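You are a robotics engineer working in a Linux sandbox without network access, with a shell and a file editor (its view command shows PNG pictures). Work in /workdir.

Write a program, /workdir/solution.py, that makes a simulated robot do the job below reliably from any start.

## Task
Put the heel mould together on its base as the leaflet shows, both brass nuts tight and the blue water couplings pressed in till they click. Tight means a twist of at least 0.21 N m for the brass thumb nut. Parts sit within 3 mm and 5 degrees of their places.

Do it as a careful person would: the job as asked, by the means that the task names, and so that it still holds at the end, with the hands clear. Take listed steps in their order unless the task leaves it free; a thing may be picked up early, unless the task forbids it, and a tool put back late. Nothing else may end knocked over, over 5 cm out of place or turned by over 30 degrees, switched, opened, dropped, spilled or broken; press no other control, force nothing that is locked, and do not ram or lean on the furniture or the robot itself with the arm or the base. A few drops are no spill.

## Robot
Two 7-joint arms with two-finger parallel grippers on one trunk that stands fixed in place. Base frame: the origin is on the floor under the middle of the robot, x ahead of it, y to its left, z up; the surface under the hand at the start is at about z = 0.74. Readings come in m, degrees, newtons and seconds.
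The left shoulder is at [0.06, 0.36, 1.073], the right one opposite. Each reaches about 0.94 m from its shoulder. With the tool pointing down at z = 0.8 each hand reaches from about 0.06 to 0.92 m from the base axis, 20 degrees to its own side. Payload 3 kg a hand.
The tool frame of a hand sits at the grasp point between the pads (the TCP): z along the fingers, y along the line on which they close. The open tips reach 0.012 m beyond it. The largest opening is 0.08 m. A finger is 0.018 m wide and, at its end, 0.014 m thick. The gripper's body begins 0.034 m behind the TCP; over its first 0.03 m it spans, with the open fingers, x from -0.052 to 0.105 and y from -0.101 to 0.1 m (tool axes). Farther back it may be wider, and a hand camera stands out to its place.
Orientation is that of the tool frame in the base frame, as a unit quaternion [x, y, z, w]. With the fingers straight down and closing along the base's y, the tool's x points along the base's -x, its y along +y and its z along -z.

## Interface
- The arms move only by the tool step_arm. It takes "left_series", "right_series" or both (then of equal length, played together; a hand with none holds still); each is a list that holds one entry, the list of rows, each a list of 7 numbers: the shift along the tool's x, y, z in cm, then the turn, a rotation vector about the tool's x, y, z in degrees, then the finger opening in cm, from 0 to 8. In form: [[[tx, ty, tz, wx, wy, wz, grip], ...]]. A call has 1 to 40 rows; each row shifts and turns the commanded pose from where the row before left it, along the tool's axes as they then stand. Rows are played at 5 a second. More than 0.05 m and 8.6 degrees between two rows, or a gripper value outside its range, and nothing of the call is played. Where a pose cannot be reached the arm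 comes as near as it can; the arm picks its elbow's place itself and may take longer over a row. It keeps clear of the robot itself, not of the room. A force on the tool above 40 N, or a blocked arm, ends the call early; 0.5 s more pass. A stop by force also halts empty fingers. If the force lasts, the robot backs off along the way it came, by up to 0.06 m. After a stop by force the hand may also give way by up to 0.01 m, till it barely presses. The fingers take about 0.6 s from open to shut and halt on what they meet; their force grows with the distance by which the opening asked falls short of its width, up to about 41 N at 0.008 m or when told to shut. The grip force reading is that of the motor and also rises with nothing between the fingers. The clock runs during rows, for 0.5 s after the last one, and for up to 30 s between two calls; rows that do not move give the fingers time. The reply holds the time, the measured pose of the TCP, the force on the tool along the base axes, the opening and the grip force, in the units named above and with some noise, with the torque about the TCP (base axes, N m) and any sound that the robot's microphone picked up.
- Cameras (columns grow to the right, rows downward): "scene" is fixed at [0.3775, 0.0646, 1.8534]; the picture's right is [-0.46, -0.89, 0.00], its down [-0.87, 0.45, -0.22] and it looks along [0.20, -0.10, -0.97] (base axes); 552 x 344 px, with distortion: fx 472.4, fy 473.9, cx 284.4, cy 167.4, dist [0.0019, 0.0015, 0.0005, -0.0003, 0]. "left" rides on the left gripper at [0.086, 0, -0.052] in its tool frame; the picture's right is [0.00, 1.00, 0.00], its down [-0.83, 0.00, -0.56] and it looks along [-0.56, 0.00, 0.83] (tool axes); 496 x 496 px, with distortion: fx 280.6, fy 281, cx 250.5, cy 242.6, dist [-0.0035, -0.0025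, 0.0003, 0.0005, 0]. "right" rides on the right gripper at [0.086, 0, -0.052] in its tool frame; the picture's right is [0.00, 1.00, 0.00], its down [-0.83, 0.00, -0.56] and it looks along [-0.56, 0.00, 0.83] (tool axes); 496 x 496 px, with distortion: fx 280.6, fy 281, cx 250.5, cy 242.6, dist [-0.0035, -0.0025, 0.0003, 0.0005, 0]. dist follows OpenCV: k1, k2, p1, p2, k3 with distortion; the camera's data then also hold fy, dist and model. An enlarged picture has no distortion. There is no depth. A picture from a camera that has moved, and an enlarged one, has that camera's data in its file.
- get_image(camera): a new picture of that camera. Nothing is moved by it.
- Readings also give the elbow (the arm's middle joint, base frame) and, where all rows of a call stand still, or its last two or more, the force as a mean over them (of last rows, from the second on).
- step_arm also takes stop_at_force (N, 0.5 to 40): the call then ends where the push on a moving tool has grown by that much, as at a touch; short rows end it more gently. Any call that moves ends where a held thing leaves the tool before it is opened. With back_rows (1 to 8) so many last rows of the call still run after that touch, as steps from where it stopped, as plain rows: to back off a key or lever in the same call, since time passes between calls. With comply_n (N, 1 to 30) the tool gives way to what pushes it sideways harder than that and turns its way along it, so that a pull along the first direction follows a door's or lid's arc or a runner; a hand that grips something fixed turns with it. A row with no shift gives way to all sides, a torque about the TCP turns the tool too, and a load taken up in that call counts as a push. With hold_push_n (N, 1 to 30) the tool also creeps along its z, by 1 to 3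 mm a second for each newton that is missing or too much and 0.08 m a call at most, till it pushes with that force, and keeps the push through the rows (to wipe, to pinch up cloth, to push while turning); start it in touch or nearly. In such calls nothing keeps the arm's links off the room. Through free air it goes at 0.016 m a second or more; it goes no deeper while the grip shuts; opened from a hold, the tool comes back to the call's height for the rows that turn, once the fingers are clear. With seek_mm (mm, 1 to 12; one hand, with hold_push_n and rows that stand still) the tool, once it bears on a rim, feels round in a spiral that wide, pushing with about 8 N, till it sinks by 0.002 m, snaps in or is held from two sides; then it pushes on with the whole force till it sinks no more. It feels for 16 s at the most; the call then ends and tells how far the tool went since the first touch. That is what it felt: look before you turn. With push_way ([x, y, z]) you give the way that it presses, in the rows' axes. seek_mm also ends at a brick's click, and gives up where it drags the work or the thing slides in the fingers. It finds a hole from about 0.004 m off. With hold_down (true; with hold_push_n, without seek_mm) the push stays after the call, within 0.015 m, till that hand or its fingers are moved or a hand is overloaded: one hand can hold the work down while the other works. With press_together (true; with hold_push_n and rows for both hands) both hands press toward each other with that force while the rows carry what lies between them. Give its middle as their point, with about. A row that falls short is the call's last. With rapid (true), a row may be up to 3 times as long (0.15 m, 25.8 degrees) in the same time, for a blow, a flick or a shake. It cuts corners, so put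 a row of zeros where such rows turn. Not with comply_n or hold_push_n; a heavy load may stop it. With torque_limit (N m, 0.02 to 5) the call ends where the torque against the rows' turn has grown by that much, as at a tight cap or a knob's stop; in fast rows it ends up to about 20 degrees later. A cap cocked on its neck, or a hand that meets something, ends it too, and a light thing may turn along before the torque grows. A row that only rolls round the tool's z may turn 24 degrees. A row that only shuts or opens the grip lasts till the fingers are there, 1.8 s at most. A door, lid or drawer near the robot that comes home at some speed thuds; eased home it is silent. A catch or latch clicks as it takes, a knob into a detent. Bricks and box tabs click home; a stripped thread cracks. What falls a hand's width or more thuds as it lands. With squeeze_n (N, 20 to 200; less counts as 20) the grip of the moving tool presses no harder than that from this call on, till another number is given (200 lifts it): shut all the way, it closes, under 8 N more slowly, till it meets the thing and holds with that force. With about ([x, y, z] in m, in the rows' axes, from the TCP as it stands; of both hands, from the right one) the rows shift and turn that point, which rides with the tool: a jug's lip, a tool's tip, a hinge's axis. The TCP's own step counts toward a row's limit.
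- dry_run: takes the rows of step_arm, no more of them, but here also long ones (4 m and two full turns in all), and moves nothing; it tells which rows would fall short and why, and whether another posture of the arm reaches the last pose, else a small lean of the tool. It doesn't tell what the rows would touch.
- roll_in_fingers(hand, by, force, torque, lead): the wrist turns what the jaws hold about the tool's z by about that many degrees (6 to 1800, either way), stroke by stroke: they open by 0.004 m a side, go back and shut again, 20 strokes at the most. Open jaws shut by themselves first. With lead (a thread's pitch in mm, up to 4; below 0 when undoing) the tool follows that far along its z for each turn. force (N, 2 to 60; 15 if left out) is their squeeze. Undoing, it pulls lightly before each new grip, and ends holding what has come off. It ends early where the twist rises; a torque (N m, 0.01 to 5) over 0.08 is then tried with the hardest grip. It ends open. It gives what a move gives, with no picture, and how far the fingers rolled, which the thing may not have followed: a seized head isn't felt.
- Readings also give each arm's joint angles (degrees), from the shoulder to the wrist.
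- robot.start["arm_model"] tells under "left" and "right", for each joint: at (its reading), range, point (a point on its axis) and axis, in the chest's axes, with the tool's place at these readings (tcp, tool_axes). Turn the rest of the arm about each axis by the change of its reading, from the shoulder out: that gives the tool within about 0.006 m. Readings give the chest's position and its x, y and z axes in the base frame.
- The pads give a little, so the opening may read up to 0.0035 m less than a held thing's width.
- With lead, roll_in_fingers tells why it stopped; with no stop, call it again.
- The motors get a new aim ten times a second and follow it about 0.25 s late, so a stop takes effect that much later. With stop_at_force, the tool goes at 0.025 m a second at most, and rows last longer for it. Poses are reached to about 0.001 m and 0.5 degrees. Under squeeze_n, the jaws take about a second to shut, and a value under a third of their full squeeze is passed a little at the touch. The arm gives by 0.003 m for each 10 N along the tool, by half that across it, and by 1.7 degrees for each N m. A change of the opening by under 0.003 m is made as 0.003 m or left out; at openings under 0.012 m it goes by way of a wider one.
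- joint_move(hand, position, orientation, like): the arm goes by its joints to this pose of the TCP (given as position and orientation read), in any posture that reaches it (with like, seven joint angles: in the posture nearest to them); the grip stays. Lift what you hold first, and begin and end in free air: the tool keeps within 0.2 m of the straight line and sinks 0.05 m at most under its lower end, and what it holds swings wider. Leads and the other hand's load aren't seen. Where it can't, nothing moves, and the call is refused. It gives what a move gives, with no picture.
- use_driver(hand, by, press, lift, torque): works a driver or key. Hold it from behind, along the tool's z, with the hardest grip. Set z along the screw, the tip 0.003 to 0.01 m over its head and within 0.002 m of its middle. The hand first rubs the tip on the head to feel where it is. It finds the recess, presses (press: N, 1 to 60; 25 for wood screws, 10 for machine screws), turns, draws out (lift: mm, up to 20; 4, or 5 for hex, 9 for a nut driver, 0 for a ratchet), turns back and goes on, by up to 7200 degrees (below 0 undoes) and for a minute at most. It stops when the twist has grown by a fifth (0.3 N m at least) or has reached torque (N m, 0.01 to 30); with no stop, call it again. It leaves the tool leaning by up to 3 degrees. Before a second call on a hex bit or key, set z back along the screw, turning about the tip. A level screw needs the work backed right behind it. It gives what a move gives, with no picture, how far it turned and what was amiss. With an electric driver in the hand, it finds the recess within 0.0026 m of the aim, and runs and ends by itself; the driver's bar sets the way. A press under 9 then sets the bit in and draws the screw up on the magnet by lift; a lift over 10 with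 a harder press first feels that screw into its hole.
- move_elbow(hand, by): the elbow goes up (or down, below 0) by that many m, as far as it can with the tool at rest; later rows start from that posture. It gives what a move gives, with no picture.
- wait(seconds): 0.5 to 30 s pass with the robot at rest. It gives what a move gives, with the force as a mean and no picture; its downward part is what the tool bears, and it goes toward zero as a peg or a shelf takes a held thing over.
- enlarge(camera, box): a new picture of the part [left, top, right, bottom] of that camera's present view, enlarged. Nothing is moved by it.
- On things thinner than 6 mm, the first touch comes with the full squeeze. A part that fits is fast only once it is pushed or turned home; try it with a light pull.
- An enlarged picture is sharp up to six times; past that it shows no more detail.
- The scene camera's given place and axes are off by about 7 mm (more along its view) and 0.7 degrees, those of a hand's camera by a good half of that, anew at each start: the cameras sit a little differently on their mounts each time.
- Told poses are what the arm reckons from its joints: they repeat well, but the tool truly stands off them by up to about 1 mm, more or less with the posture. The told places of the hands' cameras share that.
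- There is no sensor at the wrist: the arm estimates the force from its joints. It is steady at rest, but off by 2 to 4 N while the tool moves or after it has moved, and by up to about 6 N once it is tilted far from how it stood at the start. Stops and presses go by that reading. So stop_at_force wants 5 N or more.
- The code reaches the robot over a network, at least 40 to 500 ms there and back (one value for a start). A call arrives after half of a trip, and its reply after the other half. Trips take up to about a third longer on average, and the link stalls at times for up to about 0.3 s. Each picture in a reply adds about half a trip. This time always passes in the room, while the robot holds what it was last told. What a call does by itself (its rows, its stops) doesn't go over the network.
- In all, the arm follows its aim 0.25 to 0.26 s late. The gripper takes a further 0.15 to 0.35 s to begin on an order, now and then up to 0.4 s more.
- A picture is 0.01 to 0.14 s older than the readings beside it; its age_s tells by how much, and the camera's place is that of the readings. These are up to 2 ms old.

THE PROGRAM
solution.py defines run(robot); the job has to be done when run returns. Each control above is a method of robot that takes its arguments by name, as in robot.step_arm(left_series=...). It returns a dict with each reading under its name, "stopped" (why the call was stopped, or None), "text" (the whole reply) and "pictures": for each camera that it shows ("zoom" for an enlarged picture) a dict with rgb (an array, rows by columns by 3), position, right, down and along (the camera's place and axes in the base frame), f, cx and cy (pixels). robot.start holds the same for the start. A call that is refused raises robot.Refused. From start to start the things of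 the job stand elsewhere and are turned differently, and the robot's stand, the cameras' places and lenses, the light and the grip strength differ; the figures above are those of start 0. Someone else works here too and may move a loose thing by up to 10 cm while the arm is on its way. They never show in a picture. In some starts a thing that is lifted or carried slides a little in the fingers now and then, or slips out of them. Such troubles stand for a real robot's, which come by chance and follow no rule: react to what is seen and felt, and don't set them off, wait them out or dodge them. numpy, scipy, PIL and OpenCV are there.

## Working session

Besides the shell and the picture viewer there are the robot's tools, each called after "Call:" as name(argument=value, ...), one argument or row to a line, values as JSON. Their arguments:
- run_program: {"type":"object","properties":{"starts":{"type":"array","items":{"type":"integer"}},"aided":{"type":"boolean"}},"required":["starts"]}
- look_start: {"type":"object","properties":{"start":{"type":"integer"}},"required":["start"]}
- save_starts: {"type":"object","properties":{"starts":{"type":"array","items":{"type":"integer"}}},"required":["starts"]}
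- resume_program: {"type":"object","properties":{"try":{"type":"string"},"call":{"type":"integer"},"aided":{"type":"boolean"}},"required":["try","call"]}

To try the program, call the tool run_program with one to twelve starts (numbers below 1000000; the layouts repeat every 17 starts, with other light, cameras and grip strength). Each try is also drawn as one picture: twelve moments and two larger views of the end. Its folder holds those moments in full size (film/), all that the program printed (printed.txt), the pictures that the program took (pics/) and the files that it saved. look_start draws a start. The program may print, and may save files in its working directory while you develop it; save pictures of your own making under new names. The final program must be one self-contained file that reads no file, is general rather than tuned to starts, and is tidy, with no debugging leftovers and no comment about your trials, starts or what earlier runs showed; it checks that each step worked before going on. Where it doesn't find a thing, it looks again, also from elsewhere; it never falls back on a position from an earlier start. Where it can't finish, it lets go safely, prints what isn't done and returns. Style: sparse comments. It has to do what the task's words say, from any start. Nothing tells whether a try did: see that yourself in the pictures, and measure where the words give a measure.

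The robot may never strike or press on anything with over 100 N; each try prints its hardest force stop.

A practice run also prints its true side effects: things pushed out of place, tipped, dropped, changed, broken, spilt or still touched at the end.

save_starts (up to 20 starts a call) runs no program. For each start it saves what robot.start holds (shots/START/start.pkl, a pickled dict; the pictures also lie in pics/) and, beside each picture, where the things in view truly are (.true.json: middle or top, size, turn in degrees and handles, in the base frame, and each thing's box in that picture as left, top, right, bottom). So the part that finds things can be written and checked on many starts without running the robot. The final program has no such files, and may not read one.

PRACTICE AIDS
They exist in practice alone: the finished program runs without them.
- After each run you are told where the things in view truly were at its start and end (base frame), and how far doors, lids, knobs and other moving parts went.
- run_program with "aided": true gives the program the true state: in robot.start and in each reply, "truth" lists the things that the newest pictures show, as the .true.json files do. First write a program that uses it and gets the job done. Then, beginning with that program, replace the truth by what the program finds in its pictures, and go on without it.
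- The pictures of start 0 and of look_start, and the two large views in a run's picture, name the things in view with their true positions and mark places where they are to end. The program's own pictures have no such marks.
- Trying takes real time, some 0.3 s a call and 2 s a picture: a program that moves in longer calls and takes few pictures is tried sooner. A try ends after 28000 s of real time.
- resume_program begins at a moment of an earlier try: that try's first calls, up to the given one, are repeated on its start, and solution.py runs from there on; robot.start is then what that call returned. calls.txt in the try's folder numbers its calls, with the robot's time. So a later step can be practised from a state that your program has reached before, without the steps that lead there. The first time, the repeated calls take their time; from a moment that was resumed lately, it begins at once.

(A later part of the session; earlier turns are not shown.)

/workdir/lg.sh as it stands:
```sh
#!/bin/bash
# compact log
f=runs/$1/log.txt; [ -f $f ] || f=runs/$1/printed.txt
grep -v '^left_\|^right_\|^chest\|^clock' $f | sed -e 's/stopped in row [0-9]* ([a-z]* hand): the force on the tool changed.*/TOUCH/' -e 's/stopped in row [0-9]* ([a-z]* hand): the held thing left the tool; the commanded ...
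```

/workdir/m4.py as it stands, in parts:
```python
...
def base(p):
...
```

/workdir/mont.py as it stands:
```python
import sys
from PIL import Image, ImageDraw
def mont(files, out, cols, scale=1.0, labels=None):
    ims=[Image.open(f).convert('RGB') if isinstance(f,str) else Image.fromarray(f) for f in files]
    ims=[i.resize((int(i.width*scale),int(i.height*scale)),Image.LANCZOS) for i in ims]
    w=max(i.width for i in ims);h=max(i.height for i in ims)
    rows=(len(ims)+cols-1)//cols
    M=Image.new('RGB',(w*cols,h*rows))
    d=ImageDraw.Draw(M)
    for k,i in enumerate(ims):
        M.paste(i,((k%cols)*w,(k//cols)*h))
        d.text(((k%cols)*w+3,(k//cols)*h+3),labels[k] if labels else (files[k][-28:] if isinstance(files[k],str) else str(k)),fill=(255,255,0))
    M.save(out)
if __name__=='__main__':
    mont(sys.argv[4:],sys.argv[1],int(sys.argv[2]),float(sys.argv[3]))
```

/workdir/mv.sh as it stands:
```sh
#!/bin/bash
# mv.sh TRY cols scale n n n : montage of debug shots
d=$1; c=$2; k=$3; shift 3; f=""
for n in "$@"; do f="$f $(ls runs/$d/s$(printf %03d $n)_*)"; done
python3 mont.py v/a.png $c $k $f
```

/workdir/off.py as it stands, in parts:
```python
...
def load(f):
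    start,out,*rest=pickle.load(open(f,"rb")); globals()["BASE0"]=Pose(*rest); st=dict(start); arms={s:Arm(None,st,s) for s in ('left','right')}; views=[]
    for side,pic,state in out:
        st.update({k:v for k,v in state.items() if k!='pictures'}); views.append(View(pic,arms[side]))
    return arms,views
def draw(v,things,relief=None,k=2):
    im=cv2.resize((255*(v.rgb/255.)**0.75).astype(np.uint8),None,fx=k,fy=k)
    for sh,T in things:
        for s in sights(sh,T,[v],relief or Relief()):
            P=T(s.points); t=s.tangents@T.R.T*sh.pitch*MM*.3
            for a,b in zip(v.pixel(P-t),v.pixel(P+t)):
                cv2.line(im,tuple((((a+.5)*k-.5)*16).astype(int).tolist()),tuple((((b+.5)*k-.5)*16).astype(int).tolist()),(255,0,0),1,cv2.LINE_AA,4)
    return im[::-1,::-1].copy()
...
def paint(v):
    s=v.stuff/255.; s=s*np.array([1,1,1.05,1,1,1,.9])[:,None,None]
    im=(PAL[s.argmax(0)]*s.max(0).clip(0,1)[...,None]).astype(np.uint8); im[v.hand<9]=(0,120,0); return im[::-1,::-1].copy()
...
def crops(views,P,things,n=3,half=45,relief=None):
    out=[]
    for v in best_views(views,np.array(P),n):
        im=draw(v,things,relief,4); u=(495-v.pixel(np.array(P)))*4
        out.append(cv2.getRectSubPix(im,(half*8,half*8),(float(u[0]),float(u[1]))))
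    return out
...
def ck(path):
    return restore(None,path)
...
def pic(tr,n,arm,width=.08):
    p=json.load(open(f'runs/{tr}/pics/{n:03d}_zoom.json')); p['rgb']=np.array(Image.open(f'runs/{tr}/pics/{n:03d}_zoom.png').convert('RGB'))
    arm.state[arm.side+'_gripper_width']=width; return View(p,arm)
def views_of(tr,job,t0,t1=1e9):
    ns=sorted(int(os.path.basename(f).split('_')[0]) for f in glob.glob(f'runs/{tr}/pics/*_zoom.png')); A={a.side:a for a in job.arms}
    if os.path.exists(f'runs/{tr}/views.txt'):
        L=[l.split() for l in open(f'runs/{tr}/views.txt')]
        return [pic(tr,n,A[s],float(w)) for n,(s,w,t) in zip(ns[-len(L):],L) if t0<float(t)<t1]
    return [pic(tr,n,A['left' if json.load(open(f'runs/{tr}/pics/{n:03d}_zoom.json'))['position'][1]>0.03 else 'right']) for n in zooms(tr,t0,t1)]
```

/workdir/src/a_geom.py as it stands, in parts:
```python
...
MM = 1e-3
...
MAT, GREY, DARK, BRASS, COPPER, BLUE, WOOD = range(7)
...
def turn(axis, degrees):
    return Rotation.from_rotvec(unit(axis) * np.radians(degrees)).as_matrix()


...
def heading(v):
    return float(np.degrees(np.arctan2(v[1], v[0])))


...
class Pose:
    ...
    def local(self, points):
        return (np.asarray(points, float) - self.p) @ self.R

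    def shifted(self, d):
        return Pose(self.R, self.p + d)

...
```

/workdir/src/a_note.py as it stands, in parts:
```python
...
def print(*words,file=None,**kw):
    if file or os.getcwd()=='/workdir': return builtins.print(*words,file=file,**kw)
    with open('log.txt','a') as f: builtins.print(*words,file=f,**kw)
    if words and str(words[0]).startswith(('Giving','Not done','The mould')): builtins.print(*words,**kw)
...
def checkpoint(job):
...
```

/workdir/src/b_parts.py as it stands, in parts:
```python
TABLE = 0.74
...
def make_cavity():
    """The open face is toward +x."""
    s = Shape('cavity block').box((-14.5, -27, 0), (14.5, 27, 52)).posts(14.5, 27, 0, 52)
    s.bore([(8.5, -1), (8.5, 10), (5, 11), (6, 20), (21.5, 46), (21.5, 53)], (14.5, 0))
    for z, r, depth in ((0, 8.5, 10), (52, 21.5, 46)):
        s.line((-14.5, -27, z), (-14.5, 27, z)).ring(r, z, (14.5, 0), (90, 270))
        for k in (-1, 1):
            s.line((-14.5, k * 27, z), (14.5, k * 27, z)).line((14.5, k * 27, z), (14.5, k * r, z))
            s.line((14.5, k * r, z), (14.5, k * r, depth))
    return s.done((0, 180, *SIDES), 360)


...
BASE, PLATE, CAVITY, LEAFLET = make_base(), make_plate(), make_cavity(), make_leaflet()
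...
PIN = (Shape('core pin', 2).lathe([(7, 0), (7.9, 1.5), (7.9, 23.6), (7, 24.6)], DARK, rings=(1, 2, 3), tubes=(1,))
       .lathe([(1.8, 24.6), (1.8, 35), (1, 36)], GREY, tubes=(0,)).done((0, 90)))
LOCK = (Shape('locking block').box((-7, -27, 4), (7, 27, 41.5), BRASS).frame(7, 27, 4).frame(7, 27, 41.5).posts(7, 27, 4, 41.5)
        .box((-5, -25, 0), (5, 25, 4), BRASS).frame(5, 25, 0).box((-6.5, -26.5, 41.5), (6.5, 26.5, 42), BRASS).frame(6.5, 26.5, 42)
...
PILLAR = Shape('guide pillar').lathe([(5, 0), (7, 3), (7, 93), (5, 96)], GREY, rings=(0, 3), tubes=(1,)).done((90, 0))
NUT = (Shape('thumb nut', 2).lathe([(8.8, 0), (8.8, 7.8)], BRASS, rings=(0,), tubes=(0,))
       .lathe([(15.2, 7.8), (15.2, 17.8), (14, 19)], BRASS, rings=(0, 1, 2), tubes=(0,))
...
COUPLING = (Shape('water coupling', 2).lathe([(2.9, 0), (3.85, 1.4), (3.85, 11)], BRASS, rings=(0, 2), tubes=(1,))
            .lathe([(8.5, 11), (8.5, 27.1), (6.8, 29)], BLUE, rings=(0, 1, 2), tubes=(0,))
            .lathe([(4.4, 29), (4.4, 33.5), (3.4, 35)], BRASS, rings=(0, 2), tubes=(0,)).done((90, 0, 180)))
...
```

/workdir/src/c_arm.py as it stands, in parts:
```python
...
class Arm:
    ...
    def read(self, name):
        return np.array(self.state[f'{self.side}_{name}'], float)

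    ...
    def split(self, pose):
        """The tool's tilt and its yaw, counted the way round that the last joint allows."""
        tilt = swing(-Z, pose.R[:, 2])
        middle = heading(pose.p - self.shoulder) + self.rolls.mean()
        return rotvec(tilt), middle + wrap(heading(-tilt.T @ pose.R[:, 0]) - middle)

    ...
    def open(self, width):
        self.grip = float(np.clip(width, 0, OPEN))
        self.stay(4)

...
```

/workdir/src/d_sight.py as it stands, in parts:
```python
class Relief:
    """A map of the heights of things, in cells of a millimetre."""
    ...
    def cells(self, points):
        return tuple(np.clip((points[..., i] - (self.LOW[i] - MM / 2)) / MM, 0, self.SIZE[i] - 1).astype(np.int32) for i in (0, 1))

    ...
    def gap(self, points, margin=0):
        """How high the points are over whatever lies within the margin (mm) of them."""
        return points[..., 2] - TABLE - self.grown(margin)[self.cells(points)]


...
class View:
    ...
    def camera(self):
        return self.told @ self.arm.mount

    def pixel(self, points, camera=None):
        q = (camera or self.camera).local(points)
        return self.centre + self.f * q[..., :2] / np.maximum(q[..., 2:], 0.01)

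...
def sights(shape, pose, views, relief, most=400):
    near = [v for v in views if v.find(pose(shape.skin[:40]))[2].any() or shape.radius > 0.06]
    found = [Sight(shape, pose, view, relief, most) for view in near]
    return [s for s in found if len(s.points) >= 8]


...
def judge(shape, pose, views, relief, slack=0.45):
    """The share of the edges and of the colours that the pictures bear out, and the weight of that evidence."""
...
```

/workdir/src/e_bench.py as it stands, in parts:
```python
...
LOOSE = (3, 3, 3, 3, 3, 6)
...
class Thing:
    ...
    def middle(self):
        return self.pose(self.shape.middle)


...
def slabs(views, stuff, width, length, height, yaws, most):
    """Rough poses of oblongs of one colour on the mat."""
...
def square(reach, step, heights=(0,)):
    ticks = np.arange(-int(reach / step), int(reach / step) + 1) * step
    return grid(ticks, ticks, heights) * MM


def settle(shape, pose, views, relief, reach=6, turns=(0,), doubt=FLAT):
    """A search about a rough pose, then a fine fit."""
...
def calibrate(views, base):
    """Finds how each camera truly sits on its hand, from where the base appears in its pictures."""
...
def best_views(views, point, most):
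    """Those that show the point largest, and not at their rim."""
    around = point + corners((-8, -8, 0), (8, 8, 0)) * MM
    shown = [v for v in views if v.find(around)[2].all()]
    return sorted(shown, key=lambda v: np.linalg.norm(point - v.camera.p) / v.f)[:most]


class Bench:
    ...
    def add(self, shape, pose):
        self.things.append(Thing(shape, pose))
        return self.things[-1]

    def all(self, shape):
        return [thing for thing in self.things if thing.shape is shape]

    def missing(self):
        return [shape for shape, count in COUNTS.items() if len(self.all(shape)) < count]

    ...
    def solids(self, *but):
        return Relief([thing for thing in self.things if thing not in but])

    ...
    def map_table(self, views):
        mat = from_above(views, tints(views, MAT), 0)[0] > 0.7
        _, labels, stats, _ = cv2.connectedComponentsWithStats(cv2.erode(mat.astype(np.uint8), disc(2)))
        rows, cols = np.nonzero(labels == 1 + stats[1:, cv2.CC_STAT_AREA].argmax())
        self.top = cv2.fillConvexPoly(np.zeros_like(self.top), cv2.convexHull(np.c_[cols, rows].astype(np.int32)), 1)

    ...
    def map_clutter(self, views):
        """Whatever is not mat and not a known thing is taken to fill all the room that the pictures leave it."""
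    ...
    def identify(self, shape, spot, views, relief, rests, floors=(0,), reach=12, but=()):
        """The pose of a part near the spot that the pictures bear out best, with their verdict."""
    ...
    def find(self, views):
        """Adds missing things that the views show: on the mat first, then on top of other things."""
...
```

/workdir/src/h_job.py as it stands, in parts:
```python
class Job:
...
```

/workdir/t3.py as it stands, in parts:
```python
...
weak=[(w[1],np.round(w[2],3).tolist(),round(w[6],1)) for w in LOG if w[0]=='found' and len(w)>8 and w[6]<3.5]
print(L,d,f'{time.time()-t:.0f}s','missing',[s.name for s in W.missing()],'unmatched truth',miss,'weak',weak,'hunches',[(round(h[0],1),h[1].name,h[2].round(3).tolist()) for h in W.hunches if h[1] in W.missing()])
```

```bash
cd /workdir; W=190 ./lg.sh 024_start59 | awk '/clock 322.2/{p=1} p' | grep -v ' no \|^ dry' | head -40; W=190 ./lg.sh 024_start59 | grep '^==' | head -8
```

```text
== core pin [0.416 0.079 0.758] to core pin at -32 mm right 2.37 yaw 120 lean 0 z 29.3 > yaw 30 lean -0 z 35.4 clock 322.2
 s014 confirm 0.92 0.97 10.03 0.39 0.01
 lower [0.2 -0.1 -0.9] [0.7 -0.7 1.5] None 
 shut 14.8 15.8 38.5
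 STOP SLIP 0.0 [0.554 -0.02 0.83 ] 
Retrying: the core pin slipped out
CK ck_345.3.pkl real 991
found core pin [0.5301 -0.0202 0.7482] 90 0.65 0.82 4.17 0.07 False
CK ck_356.4.pkl real 1001
== core pin [0.53 -0.02 0.748] to [0.422 0.061 0.748] left 2.77 yaw 5 lean 15 z 18.0 > yaw 20 lean 15 z 17.8 clock 356.4
 s015 confirm 0.78 0.8 6.1 1.01 0.22
 lower [0.5 0.3 0.2] [1.3 -1.1 1.9] None 
 shut 25.7 36.0 37.6
 lower [0.3 0.3 0.6] [0. 2. 4.4] None 
 s016 confirm 0.4 0.71 0.86 3.94 8.25
 identify 0.88 0.91 8.03
CK ck_398.0.pkl real 1041
== core pin [0.416 0.077 0.748] to [0.278 -0.017 0.748] left 2.81 yaw -80 lean 15 z 16.1 > yaw -110 lean 15 z 16.2 clock 398.0
 s017 confirm 0.89 0.88 7.52 1.16 0.35
 lower [-0.3 -0.1 -0.5] [0.7 -1.3 1.5] None 
 shut 14.6 15.8 38.4
 lower [-0.6 -0.4 1.5] [0. -1.3 7.4] None 
 s018 confirm 0.91 0.94 8.19 0.37 0.16
CK ck_434.0.pkl real 1076
== core pin [0.272 -0.034 0.748] to core pin at -32 mm right 9.47 yaw -110 lean 50 z 16.6 > yaw 180 lean -40 z 36.4 clock 434.0
 s019 confirm 0.0 0.5 -0.0 6.36 0.0
 identify 0 0 -9
Retrying: the core pin is not where it was
CK ck_451.4.pkl real 1091
gone sprue bush [0.508 -0.06 0.757] 0.04 0.01 -10.75
found core pin [0.2716 -0.0332 0.7481] 90 0.65 0.93 5.18 0.03 True
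CK ck_470.8.pkl real 1109
== core pin [0.272 -0.033 0.748] to core pin at -32 mm right 10.97 yaw -109 lean 50 z 16.7 > yaw 180 lean -40 z 36.4 clock 470.8
 s020 confirm 0.0 0.5 -0.0 6.36 0.0
 identify 0 0 -9
Retrying: the core pin is not where it was
CK ck_490.5.pkl real 1126
found core pin [0.2715 -0.0331 0.7479] 90 0.65 0.95 5.21 0.02 True
CK ck_510.1.pkl real 1143
== core pin [0.272 -0.033 0.748] to core pin at -32 mm right 12.47 yaw -109 lean 50 z 16.6 > yaw 180 lean -40 z 36.4 clock 510.1
== core pin [0.715 -0.075 0.758] to [0.504 0.026 0.74 ] right 1.29 yaw 15 lean 0 z 20.5 > yaw 0 lean -0 z 20.4 clock 93.1
== core pin [0.703 -0.176 0.758] to [0.416 0.078 0.74 ] right 2.32 yaw 15 lean 0 z 20.4 > yaw 30 lean 0 z 20.4 clock 124.9
== pull right 0.08 yaw -0 lean -15 z 16.9 0.05
== cover plate [0.731 -0.065 0.748] to [0.372 0.226 0.74 ] right 4.23 yaw 90 lean 0 z 15.1 > yaw 30 lean 0 z 15.3 clock 188.6
== sprue bush [0.633 -0.011 0.763] to [0.508 -0.06 0.74 ] left 2.58 yaw -150 lean 0 z 39.8 > yaw 0 lean -0 z 33.5 clock 222.1
== core pin [0.505 0.028 0.758] to core pin at +32 mm right 1.88 yaw 120 lean 0 z 29.3 > yaw -30 lean -0 z 35.4 clock 272.1
== core pin [0.416 0.079 0.758] to core pin at -32 mm right 2.37 yaw 120 lean 0 z 29.3 > yaw 30 lean -0 z 35.4 clock 322.2
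== core pin [0.53 -0.02 0.748] to [0.422 0.061 0.748] left 2.77 yaw 5 lean 15 z 18.0 > yaw 20 lean 15 z 17.8 clock 356.4
```

```bash
cd /workdir; W=170 ./lg.sh 024_start66 | awk '/^== guide pillar/{p=1} p' | grep -v ' no \|^ dry' | head -42
```

```text
== guide pillar [0.687 -0.331 0.792] to guide pillar at -96 mm right 0.07 yaw -60 lean 0 z 91.6 > yaw -50 lean -0 z 94.0 clock 813.7
 s051 confirm 0.8 0.92 8.09 0.12 0.01
 lower [-0.4 -0.4 -0.6] [-0.6 2. 0.7] None 
 shut 13.5 13.99 31.9
 s052 in hand 0.75 [0.3 -0.3 0.3] [0. -0.1 0. ]
 s053 host 0.74 [-1.2 0.8 -0.1]
 lower [-0.6 0.1 -0.1] [-0.2 0.3 -0.3] None 
 lower [0.2 -0.1 -0.2] [0.5 0.3 -0.9] None 
 s054 seated [0.8 0.76 0.74] [-0.2 0.1 -0.3] 0.56 True
CK ck_854.1.pkl real 1524
== guide pillar [0.743 0.261 0.793] to guide pillar at +96 mm left 0.07 yaw -165 lean 0 z 94.4 > yaw 50 lean -0 z 95.5 clock 854.1
 s055 confirm 0.91 0.92 9.59 0.81 0.01
 lower [0.1 -0.6 -0. ] [-0.5 0.3 -0.2] None 
 shut 13.5 13.95 32.1
 s056 in hand 0.76 [-2.4 -0.5 0.5] [0. -3.1 -0. ]
 s057 host 0.67 [0.5 -0.6 -0.1]
 lower [-0.2 -0.1 0. ] [1. -0.5 -0.6] None 
 lower [0.3 -0. 26. ] [0.7 0.1 1.5] TOUCH
 lower [2.7 0.6 23.6] [1.3 -1.1 0.3] TOUCH
 lower [1.1 0.1 23.7] [0.2 -1.5 0.1] TOUCH
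 lower [0. -0. 23.9] [-0.5 -0.6 0.8] TOUCH
 lower [0.3 -0.2 23.5] [-0.1 -0.5 1.3] TOUCH
 lower [-0.2 0.3 23.9] [-0.8 -0.8 2.2] TOUCH
 lower [0.1 -0.5 23.8] [-0.6 0.6 2.2] TOUCH
 lower [-0.4 0.2 23.7] [0.2 1. 0.6] TOUCH
 s058 in hand 0.83 [3.2 0.3 -2. ] [0. 6.1 0. ]
 s059 host 0.72 [0.2 -0.6 -0.2]
 lower [-0.1 0.1 0.2] [-0.2 -1.1 1.1] None 
 lower [-0.3 0.1 0.2] [0.1 0.4 4.5] None 
 s060 seated [0.77 0.74 0.72] [0.4 -0.1 0.5] 0.18 True
CK ck_938.3.pkl real 1612
== cover plate [0.363 -0.116 0.748] to cover plate left 2.08 yaw 15 lean 0 z 16.7 > yaw -90 lean -0 z 100.4 clock 938.3
 s061 confirm 0.89 0.98 23.18 1.01 0.07
 lower [0.1 -0.6 -0.8] [-0.5 0.3 1.6] None 
 shut 51.8 52.0 31.8
 s062 in hand 0.89 [-0.2 -0.2 0.1] [-0. 0. 0.1]
 s063 host 0.0 [0. 0. 0.]
 lower [0.4 -0.7 3.4] [-1.8 1.3 3.8] None 
 s064 in hand 0.89 [-0.2 0.5 -0.2] [-0. -0. 0.]
 s065 host 0.0 [0. 0. 0.]
 lower [0.3 -0.5 3.7] [-2. 0.3 3.9] None 
 s066 in hand 0.89 [-0.2 -0.3 0.1] [0. -0. -0.]
```

```bash
cd /workdir; ./mv.sh 024_start66 3 0.45 55 56 58 61 62 63;  W=170 ./lg.sh 024_start66 | awk '/clock 938.3/{p=1} p' | grep 'lower\|==' | head -24; W=170 ./lg.sh 024_start62 | grep -A9 '^== cover plate.*to cover'
```

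```text
== cover plate [0.363 -0.116 0.748] to cover plate left 2.08 yaw 15 lean 0 z 16.7 > yaw -90 lean -0 z 100.4 clock 938.3
 lower [0.1 -0.6 -0.8] [-0.5 0.3 1.6] None 
 lower [0.4 -0.7 3.4] [-1.8 1.3 3.8] None 
 lower [0.3 -0.5 3.7] [-2. 0.3 3.9] None 
 lower [0.6 -0.6 3.7] [-0.9 0.2 -0.6] TOUCH
 lower [0.2 0.7 0. ] [-0.9 0.2 -0.5] None 
== cover plate [0.364 -0.116 0.748] to cover plate left 2.08 yaw -165 lean 0 z 16.9 > yaw -90 lean -0 z 100.4 clock 996.4
 lower [-0.6 0.2 -0.7] [-1.1 -1.2 1.5] None 
 lower [0.4 0.3 3.4] [-2.5 0.5 4.5] None 
 lower [0.3 0. 4. ] [-0.9 -0.1 -0.5] TOUCH
 lower [0. 0.1 3.4] [-0.7 -0.2 4.8] None 
 lower [-0.1 -0.9 -0.2] [0. -0.6 -0.9] None 
== cover plate [0.364 -0.115 0.748] to cover plate right 2.56 yaw 15 lean 25 z 16.8 > yaw -90 lean 25 z 100.1 clock 1052.3
 lower [1.1 1.1 0.3] [0. 1.3 1.5] None 
 lower [0.7 -0. 3.1] [-1.9 1.2 5.8] None 
 lower [0.3 -0.1 3. ] [-2. 1.3 4.2] None 
 lower [0. -0.1 3.2] [-2. 1.4 0.3] TOUCH
 lower [-0.2 1.6 -0.5] [0.3 0.2 -1.3] None 
== cover plate [0.363 -0.115 0.748] to cover plate right 3.41 yaw -165 lean 35 z 16.6 > yaw -90 lean 35 z 99.8 clock 1116.6
== cover plate [0.363 -0.113 0.748] to cover plate left 3.58 yaw -165 lean 0 z 16.9 > yaw -90 lean -0 z 100.4 clock 1124.6
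 lower [-0.7 0.1 -0.3] [-0.3 -0.6 1.9] None 
 lower [0.1 0. 3.1] [-0.4 -1. 3.9] None 
 lower [0. -0.4 3.5] [-1. -0.4 -0.9] TOUCH
 lower [0.5 -0.4 4.1] [-0.8 0.5 -0.9] TOUCH
== cover plate [0.268 -0.087 0.748] to cover plate left 2.31 yaw -90 lean 0 z 16.6 > yaw -90 lean -0 z 100.4 clock 947.5
 s056 confirm 0.89 0.98 22.78 1.13 0.14
 lower [0.7 -0.4 -0.5] [-0.7 0.8 1.7] None 
 shut 51.8 52.0 35.1
 s057 in hand 0.86 [0.2 -0.6 -0.1] [0. -0.3 -0.1]
 s058 host 0.0 [0. 0. 0.]
 lower [0.6 0.3 -0.1] [-0.7 0.1 -3.1] None 
 lower [0.3 -0.5 0.5] [-1. -1.3 0.9] None 
 s059 seated [0.77 0.73 0.69] [0.3 -0.3 0.6] 0.22 True
CK ck_1001.7.pkl real 1598
```

View /workdir/v/a.png

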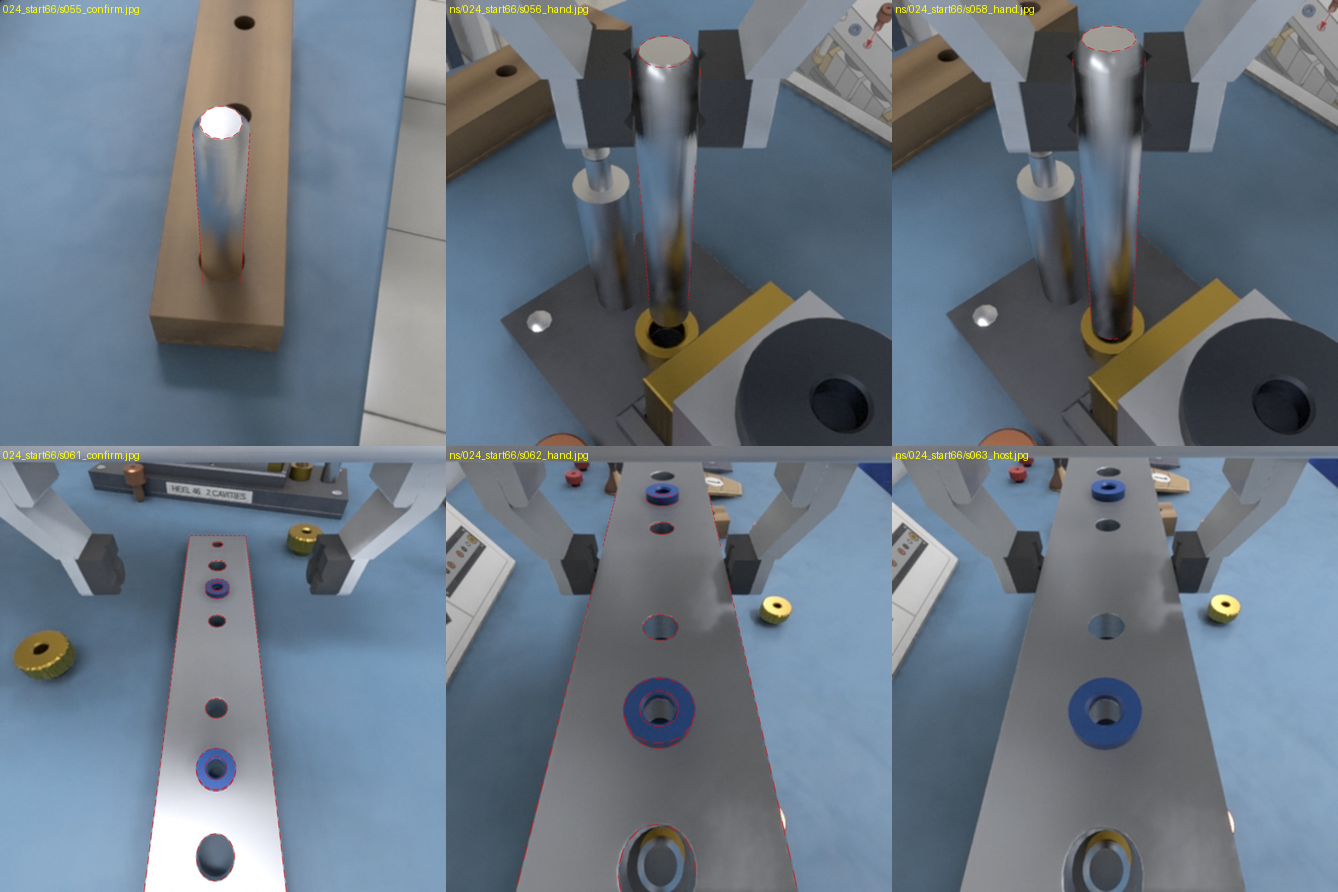

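```bash
cd /workdir; W=170 ./lg.sh 024_start66 | grep -A7 '^== seat' | grep -v lower; W=170 ./lg.sh 024_start66 | grep 'coupling' | head -12; ls runs/024_start66 | grep -c jpg; ./mv.sh 024_start66 3 0.45 43 44 46 47 48 50
```

```text
== seat core [0.487 0.139 0.749] to seat core at +32 mm right 1.16 yaw 0 lean 0 z 19.9 > yaw -0 lean -0 z 86.1 clock 741.1
 s043 confirm 0.92 0.65 11.78 1.72 0.01
 shut 46.2 48.0 31.8
 s044 in hand 0.92 [-0.1 0.4 0. ] [0. -0.1 -0. ]
 s045 host 0.8 [-1. 0.1 -0.3]
--
== seat core [0.417 -0.218 0.749] to seat core at -32 mm right 2.21 yaw 15 lean 15 z 21.3 > yaw -45 lean 15 z 87.5 clock 778.2
 s047 confirm 0.84 0.75 11.44 0.67 0.01
 shut 47.2 47.94 32.3
 s048 in hand 0.74 [-0.2 0.1 0. ] [0.1 -0.2 0. ]
 s049 host 0.78 [-0.7 0.2 -0.3]
found water coupling [0.4949 0.2888 0.7484] 89 0.61 0.85 5.23 0.0 False
 no water coupling [0.8019 -0.5785 0.7486] 89 0.38 0.74 0.92 0.36 False
 no water coupling [0.8021 -0.504 0.7486] 89 0.37 0.68 0.49 0.41 False
 no water coupling [0.7979 -0.5002 0.7486] 90 0.32 0.72 0.08 0.53 True
hunch water coupling [0.802 -0.578 0.749]
 no water coupling [0.7978 -0.5756 0.7485] 89 0.44 0.69 1.42 0.4 False
 no water coupling [0.7978 -0.5756 0.7485] 89 0.44 0.69 1.42 0.4 True
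 no water coupling [0.805 -0.578 0.7486] 90 0.43 0.67 1.14 0.39 True
 no water coupling [0.8034 -0.5841 0.7486] 90 0.41 0.68 1.01 0.23 False
 no water coupling [0.7977 -0.508 0.7486] 90 0.31 0.71 -0.25 0.43 False
 no water coupling [0.7997 -0.572 0.7486] 90 0.37 0.56 -0.66 0.25 False
 no water coupling [0.8034 -0.5841 0.7486] 90 0.41 0.68 1.01 0.23 True
125
```

View /workdir/v/a.png

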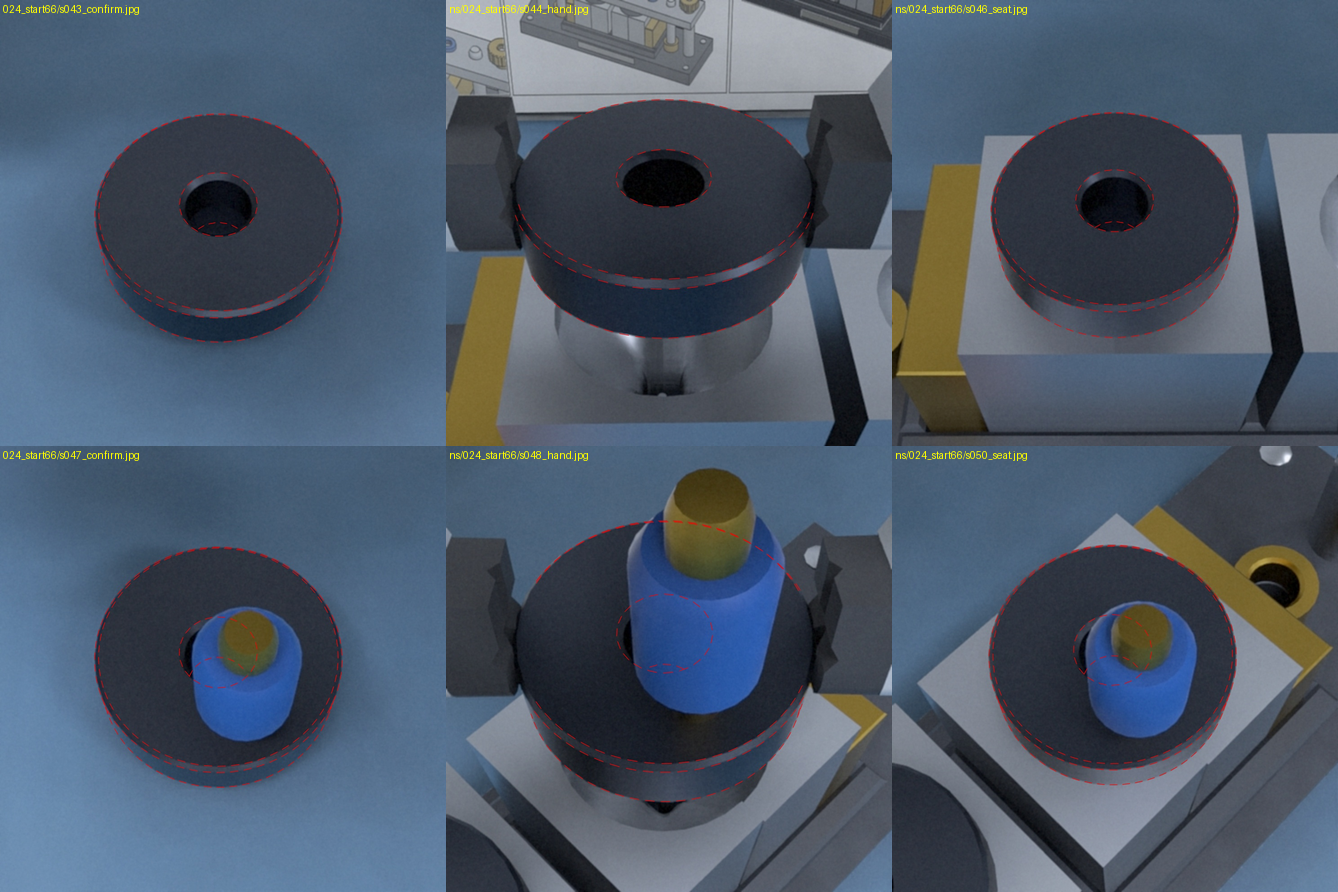

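```bash
cd /workdir; cat >> off.py <<'E'
def replay(tr):
    "job with the survey's views (no detection yet) and the rough base"
    L=int(tr.split('start')[1])%17
    class R: start=pickle.load(open(f'shots/{L}/start.pkl','rb'))
    job=Job(R); ns=sorted(int(os.path.basename(f).split('_')[0]) for f in glob.glob(f'runs/{tr}/pics/*_zoom.png')); A={a.side:a for a in job.arms}
    Ls=[l.split() for l in open(f'runs/{tr}/views.txt')]; views=[]; base=None; n0=0
    while base is None:
        two=[pic(tr,ns[n0+i],A['left']) for i in (0,1)]; views+=two; n0+=2
        for pose in slabs(views, DARK, 90, 300, 22, np.arange(-45, 46, 2.5), 3):
            pose = settle(BASE, pose, two, Relief.BARE, 8, (-2, 0, 2), LOOSE)
            if base is None and judge(BASE, pose, two, Relief.BARE, 1).good: base=Pose(turn(Z, heading(pose.R[:, 0])), (*pose.p[:2], TABLE))
    views=[]; last=None
    for n,(s,w,t) in list(zip(ns,Ls))[n0:]:
        p=json.load(open(f'runs/{tr}/pics/{n:03d}_zoom.json'))
        views.append(pic(tr,n,A[s],float(w)))
        if s=='right' and len(views)>8 and all(v.arm.side=='right' and v.camera.p[2]<TABLE+.305 for v in views[-6:]) or len(views)>=40: break
    return job,views,base
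def truth_of(L):
    truth={}
    for f in glob.glob(f'shots/{L}/pics/*.true.json'):
        for x in json.load(open(f))['things']: truth[tuple(x['centre'])]=x['name']
    return truth
def save_job(job,f):
    cwd=os.getcwd(); os.chdir(os.path.dirname(f)); job.arms[0].state['clock']=0.0; checkpoint(job); os.chdir(cwd)
E
cat > t4.py <<'E'
exec(open('off.py').read())
import resource
tr=sys.argv[1]; L=int(tr.split('start')[1])%17
LOG=[]; _n=note
def note(*w): LOG.append(w)
t=time.time(); job,views,base=replay(tr); W=job.bench; W.map_table(views)
W.base=W.add(BASE,calibrate(views,base))
W.add(LEAFLET,settle(LEAFLET,W.base.pose.shifted(X*.193),views,W.solids(),30,(-3,0,3)))
W.find(views); W.map_clutter(views); save_job(job,f'runs/{tr}/x')
key={'cover plate':'cover plate','core pin':'core pin','cavity block':'cavity','locking block':'locking','seat core':'seat core','guide pillar':'pillar','thumb nut':'thumb nut','sprue bush':'sprue','water coupling':'coupling'}
miss=[(n,c) for c,n in truth_of(L).items() if any(k in n for k in key.values()) and not any(key.get(x.shape.name,'@') in n and np.linalg.norm(x.middle-c)<.006 for x in W.things)]
weak=[(w[1],np.round(w[2],3).tolist(),round(w[6],1)) for w in LOG if w[0]=='found' and len(w)>8 and w[6]<3.5]
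print(L,tr,len(views),f'{time.time()-t:.0f}s {resource.getrusage(0).ru_maxrss//1024}MB','missing',[s.name for s in W.missing()],'unmatched',miss,'weak',weak,'hunches',[(round(h[0],1),h[1].name,h[2].round(3).tolist()) for h in W.hunches if h[1] in W.missing()])
if len(sys.argv)>2:
    for w in LOG:
        if sys.argv[2] in str(w): _n(*w)
E
head -42 runs/024_start63/views.txt | awk '{printf "%s:%s ", substr($1,1,1),$3}'; (python3 t4.py 024_start63 coupling & python3 t4.py 024_start66 coupling; wait)
```

```text
l:7.4 l:7.4 l:11.8 l:11.8 l:15.4 l:15.4 l:18.9 l:18.9 l:22.1 l:22.1 l:24.8 l:24.8 l:28.4 l:28.4 l:31.6 l:31.6 l:35.6 l:35.6 l:41.5 l:41.5 l:46.4 l:46.4 r:57.9 r:57.9 r:61.5 r:61.5 r:64.9 r:64.9 r:68.1 r:68.1 r:70.9 r:70.9 r:74.5 r:74.5 r:77.7 r:77.7 r:81.7 r:81.7 r:87.7 r:87.7 r:92.6 r:92.6 15 024_start66 40 41s 694MB missing ['water coupling'] unmatched [] weak [] hunches [(np.float64(0.2), 'water coupling', [0.802, -0.578, 0.749])]
found water coupling [0.4949 0.2888 0.7484] 89 0.61 0.85 5.23 0.0 False
  no water coupling [ 0.8019 -0.5785  0.7486] 89 0.38 0.74 0.92 0.36 False
  no water coupling [ 0.8021 -0.504   0.7486] 89 0.37 0.68 0.49 0.41 False
  no water coupling [ 0.7979 -0.5002  0.7486] 90 0.32 0.72 0.08 0.53 True
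12 024_start63 40 42s 685MB missing ['water coupling'] unmatched [] weak [] hunches []
found water coupling [ 0.5242 -0.4087  0.7483] 89 0.65 0.66 4.19 0.0 False
  no water coupling [ 0.8018 -0.0421  0.7485] 89 0.4 0.66 0.66 0.0 False
  no water coupling [ 0.7996 -0.4988  0.7486] 90 0.44 0.46 -0.54 0.18 False
  no water coupling [ 0.8018 -0.0421  0.7485] 89 0.4 0.66 0.66 0.0 True
  no water coupling [ 0.8009 -0.5692  0.7575] 179 0.35 0.52 -1.73 0.22 True
  no water coupling [ 0.7968 -0.4974  0.7486] 89 0.32 0.43 -2.45 0.22 True
```

```bash
cd /workdir; cat > /tmp/a.py <<'E'
exec(open('off.py').read())
out=[]
for tr,P in (('024_start66',(0.417,-0.218,0.775)),('024_start63',(0.8018,-0.0421,0.7485))):
    _,views,_=replay(tr); job=ck(tr+'/ck_0.0.pkl'); A={a.side:a for a in job.arms}
    for v in views: v.arm=A[v.arm.side]
    for v in best_views(views,np.array(P),4):
        u=(495-v.pixel(np.array(P))); 
        a=cv2.getRectSubPix(draw(v,[],None,1),(110,110),(float(u[0]),float(u[1]))); b=cv2.getRectSubPix(paint(v),(110,110),(float(u[0]),float(u[1])))
        out.append(cv2.resize(np.vstack([a,b]),None,fx=1.5,fy=1.5))
cv2.imwrite('v/a.png',np.hstack(out)[...,::-1])
E
python3 /tmp/a.py
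```

```text
(no output)
```

View /workdir/v/a.png

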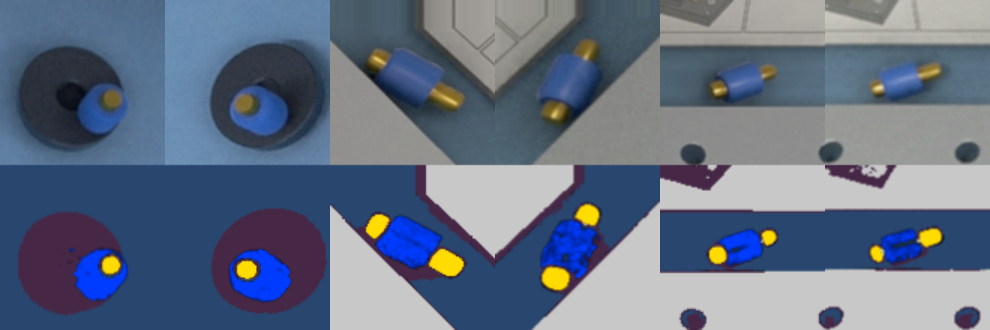

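```bash
cd /workdir; cat > /tmp/a.py <<'E'
exec(open('off.py').read())
out=[]
for tr,P in (('024_start66',(0.423,-0.224,0.775)),('024_start63',(0.8018,-0.0421,0.7485))):
    _,views,_=replay(tr); job=ck(tr+'/ck_0.0.pkl'); A={a.side:a for a in job.arms}; W=job.bench
    for v in views: v.arm=A[v.arm.side]
    rel=W.solids(); P=np.array(P); under=-rel.gap(np.r_[P[:2], TABLE] + square(8, 4)).min() / MM; print(under)
    if under>3: ver,pose=W.identify(COUPLING,P,views,rel,COUPLING.rests,np.arange(max(3, under - 30), under + 3, 3), 10)
    else: ver,pose=W.identify(COUPLING,P,views,rel,COUPLING.rests)
    print(ver,pose and (pose.p,pose.R[:,2]))
    if pose: out+=crops(views,P,[(COUPLING,pose)],3,30,rel)
    print([(t.shape.name,t.middle.round(3)) for t in W.things if np.linalg.norm(t.middle-P)<.08], W.things[1].pose.p)
    for v in best_views(views,P,4):
        r,c,_=v.find(P+square(3,1.5)); print(v.rgb[r,c].mean(0), v.rgb[r+30,c+40].mean(0))
cv2.imwrite('v/a.png',np.hstack(out)[...,::-1])
E
python3 /tmp/a.py
```

```text
16.893111169338226
Verdict(edges=0, colours=0, weight=-9) None
[('seat core', array([ 0.417, -0.218,  0.749]))] [ 0.82881823 -0.0466575   0.74004444]
[23.72 27.96 36.12] [ 57.88  85.2  116.64]
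[30.   34.08 43.88] [ 79.92 116.   155.6 ]
-0.0
Verdict(edges=np.float64(0.4028584961167743), colours=np.float64(0.656332494087129), weight=np.float64(0.6655922498510222)) (array([ 0.80523906, -0.05928148,  0.74854846]), array([-0.19999438,  0.97979704,  0.00003115]))
[('leaflet', array([ 0.829, -0.043,  0.74 ])), ('cover plate', array([ 0.76 , -0.045,  0.748]))] [ 0.82930716 -0.04312814  0.74017805]
[ 44.28  64.04 114.12] [47.   62.76 74.76]
[ 39.4   61.08 111.24] [114.32 113.44 106.16]
[ 56.36  80.88 141.88] [131.52 128.4  121.36]
[ 63.92  91.48 155.76] [166.04 165.2  156.16]
```

View /workdir/v/a.png

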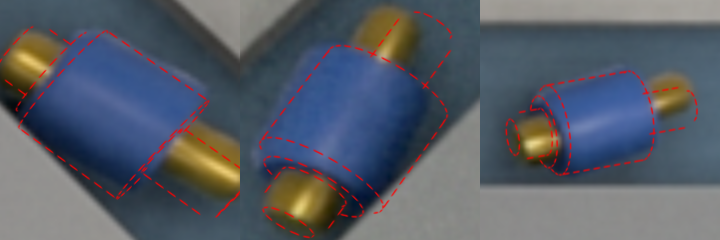

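```bash
cd /workdir; for d in $(ls runs | grep '^01[5-9]\|^02'); do ./lg.sh $d 2>/dev/null | awk -v d=$d '/^==/{h=$0; sub(/ yaw.*clock/," clock",h)} /SLIP|left the tool/{print d, substr(h,4,95), "|", substr($0,1,60)}' | uniq | head -5; done; for d in $(ls runs | grep '^02[04]'); do echo -n "$d: "; ./lg.sh $d | grep 'in hand' | sed 's/.*in hand//' | tr -d '[]' | awk '{m=sqrt($2*$2+$4*$4); if (m>1.5||$6>2||$6<-2) printf "(%s %s,%s r%s) ",$1,$2,$4,$6}' | cut -c1-250; echo; done
```

```text
020_start56 cover plate [0.313 -0.236 0.748] to cover plate left 3.17 clock 800.0 |  STOP SLIP 0.0 [0.487 -0.187 0.88 ] heard: thud
020_start57 locking block [0.739 -0.004 0.761] to locking block at -69 mm right 2.04 clock 528.4 |  STOP SLIP 0.04 [0.745 -0.004 0.801] 
020_start57 locking block [0.739 -0.004 0.761] to locking block at -69 mm right 2.04 clock 528.4 | Retrying: the right hand was SLIP
020_start57 guide pillar [0.814 -0.292 0.793] to guide pillar at -96 mm right 0.07 clock 724.7 |  STOP SLIP 0.0 [0.544 -0.12 0.892] 
023_start57 guide pillar [0.875 0.269 0.792] to guide pillar at +96 mm left 1.32 clock 783.2 |  STOP SLIP 0.0 [0.874 0.268 0.863] 
024_start59 core pin [0.416 0.079 0.758] to core pin at -32 mm right 2.37 clock 322.2 |  STOP SLIP 0.0 [0.554 -0.02 0.83 ] 
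024_start70 cavity block [0.521 -0.097 0.766] to cavity block at +47 mm left 0.84 clock 411.2 |  STOP SLIP 0.04 [0.521 -0.096 0.816] 
024_start70 guide pillar [0.878 -0.224 0.792] to guide pillar at -96 mm right 1.47 clock 768.2 |  STOP SLIP 0.0 [0.876 -0.225 0.857] 
020_start52: 
020_start55: (0.92 -1.5,-0.1 r-0.2) 

020_start56: (0.88 0.2,2.5 r-0.1) (0.78 -1.1,-1.6 r-0.6) 

020_start57: (0.91 0.9,2.1 r-1.3) 

024_start58: 
024_start59: 
024_start60: 
024_start61: 
024_start62: 
024_start63: 
024_start64: 
024_start66: (0.76 -2.4,0.5 r-3.1) (0.83 3.2,-2. r6.1) 

024_start69: 
024_start70: 
```

```bash
cd /workdir; W=170 ./lg.sh 024_start70 | awk '/clock 768.2/{p=1} p' | grep -v '^ dry\|CK' | head -24; W=170 ./lg.sh 024_start60 | grep -A5 'clock 286.4'; W=170 ./lg.sh 024_start62 | grep -B8 -A8 'clock 1677.1' | grep -v CK
```

```text
== guide pillar [0.878 -0.224 0.792] to guide pillar at -96 mm right 1.47 yaw 15 lean -20 z 93.3 > yaw 58 lean -20 z 95.4 clock 768.2
 s052 confirm 0.83 0.92 8.54 0.78 0.02
 lower [-0.3 -0.2 -0.5] [-0.8 0.5 1.8] None 
 shut 13.2 13.94 38.1
 STOP SLIP 0.0 [0.876 -0.225 0.857] 
Retrying: the guide pillar slipped out
 pillar? [0.8775 -0.2239 0.7442] 0.23 0.25 -4.96
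 pillar? [0.7604 -0.1967 0.7439] 0.1 0.07 -7.98
 no guide pillar [1.0155 -0.2155 0.7471] 89 0.36 0.98 2.89 0.11 False
 no guide pillar [0.784 -0.3512 0.7471] 90 0.34 0.37 -2.08 0.16 False
 no guide pillar [1.0134 -0.2155 0.7471] 90 0.23 0.57 -2.37 0.11 False
found guide pillar [1.0187 -0.2123 0.7471] 90 0.51 0.98 5.06 0.09 True
Retrying: no grip is found on the guide pillar
 pillar? [0.8785 -0.2236 0.7439] 0.4 0.53 -0.42
== guide pillar [0.879 -0.224 0.792] to guide pillar at -96 mm right 1.68 yaw -180 lean 20 z 93.2 > yaw -77 lean 20 z 95.4 clock 820.2
 s053 confirm 0.21 0.27 -5.13 5.31 0.0
 identify 0 0 -9
Retrying: the guide pillar is not where it was
 pillar? [0.8776 -0.2248 0.7438] 0.22 0.32 -4.5
 pillar? [0.7604 -0.1967 0.7439] 0.09 0.08 -8.05
found guide pillar [1.0198 -0.2176 0.7471] 90 0.56 0.95 5.61 0.15 False
 no guide pillar [0.7864 -0.3511 0.7471] 90 0.38 0.33 -1.96 0.15 False
Retrying: no grip is found on the guide pillar
 pillar? [0.8786 -0.2239 0.7439] 0.39 0.42 -1.45
== cavity block [0.467 -0.073 0.766] to cavity block at -18 mm right 0.76 yaw 82 lean 0 z 49.0 > yaw 90 lean -0 z 68.6 clock 286.4
 s014 confirm 0.87 0.99 14.05 0.71 0.11
 lower [-0.1 -0.2 0. ] [-0.7 -0.8 1.7] None 
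 shut 0.0 54.0 23.6
Retrying: the grip on the cavity block failed
CK ck_304.3.pkl real 933
== water coupling [0.666 -0.412 0.749] to [0.445 0.009 0.749] right 1.58 yaw 76 lean 25 z 16.6 > yaw 31 lean 25 z 16.6 clock 1635.4
 s080 confirm 0.86 0.91 9.26 0.71 0.71
 lower [-0.7 0.8 0.1] [1.8 1.5 3.5] None 
 shut 15.7 17.0 35.3
 lower [-1.3 -0.2 0.8] [0.7 0.5 0.9] None 
 s081 confirm 0.87 0.85 8.9 3.39 0.36
== water coupling [0.427 0.002 0.749] to water coupling at +64 mm left 3.91 yaw -149 lean 35 z 16.3 > yaw -60 lean -55 z 116.7 clock 1677.1
 s082 confirm 0.0 0.01 -10.35 6.36 0.0
 identify 0 0 -9
Retrying: the water coupling is not where it was
found water coupling [0.4681 0.0533 0.7488] 89 0.7 0.76 5.77 0.0 False
== water coupling [0.468 0.053 0.749] to water coupling at +64 mm left 3.9 yaw -141 lean 35 z 16.5 > yaw -60 lean -55 z 116.7 clock 1712.8
 s083 confirm 0.9 0.83 8.95 0.89 0.38
```

```bash
cd /workdir; ./mv.sh 024_start70 2 0.4 52 53; ls runs/024_start70/film | tail -4; python3 - <<'E'
from PIL import Image
import glob
a=Image.open('/workdir/v/a.png'); f=sorted(glob.glob('/workdir/runs/024_start70/film/*'))[-1]; b=Image.open(f); print(b.size)
b=b.resize((int(b.size[0]*a.size[1]*1.6/b.size[1]),int(a.size[1]*1.6))); c=Image.new('RGB',(max(a.size[0],b.size[0]),a.size[1]+b.size[1])); c.paste(a,(0,0)); c.paste(b,(0,a.size[1])); c.save('/workdir/v/a.png')
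E
```

```text
08_907s.png
09_1129s.png
10_1328s.png
11_1591s.png
(640, 400)
```

View /workdir/v/a.png

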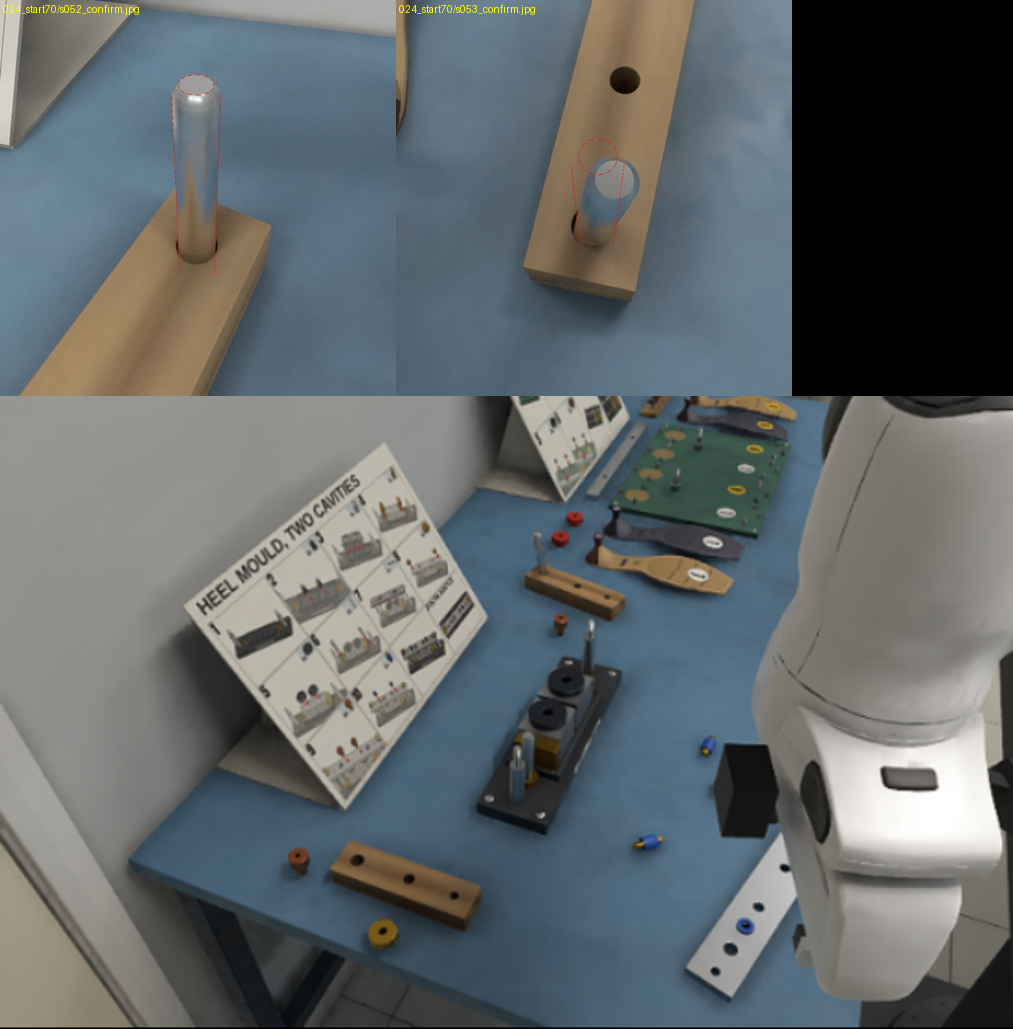

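```bash
cd /workdir; ./mv.sh 024_start59 4 0.3 15 16 18 19; cat > /tmp/a.py <<'E'
exec(open('off.py').read())
job=ck('024_start59/ck_434.0.pkl'); W=job.bench
vs=views_of('024_start59',job,440,452); v=vs[0]; t=[t for t in W.all(PIN) if not t.slot][0]
print(v.camera.p, v.camera.R[:,2], v.pixel(t.middle), v.find(t.middle), v.f, v.hand.min(), (v.hand<9).mean(), v.camera.local(t.middle))
print(W.clutter[Relief.BARE.cells(t.middle+square(40,10))].max(), len(sights(PIN,t.pose,[v],W.solids(t))))
E
python3 /tmp/a.py
```

```text
[ 0.45388588 -0.02396357  0.95497032] [ 0.08889969  0.25003861 -0.96414602] [-18.20670405 254.05352207] (np.int32(0), np.int32(0), np.False_) 1107.6 0.0420472 0.8339701482830385 [-0.16677799  0.12492406  0.18083416]
0.0 0
```

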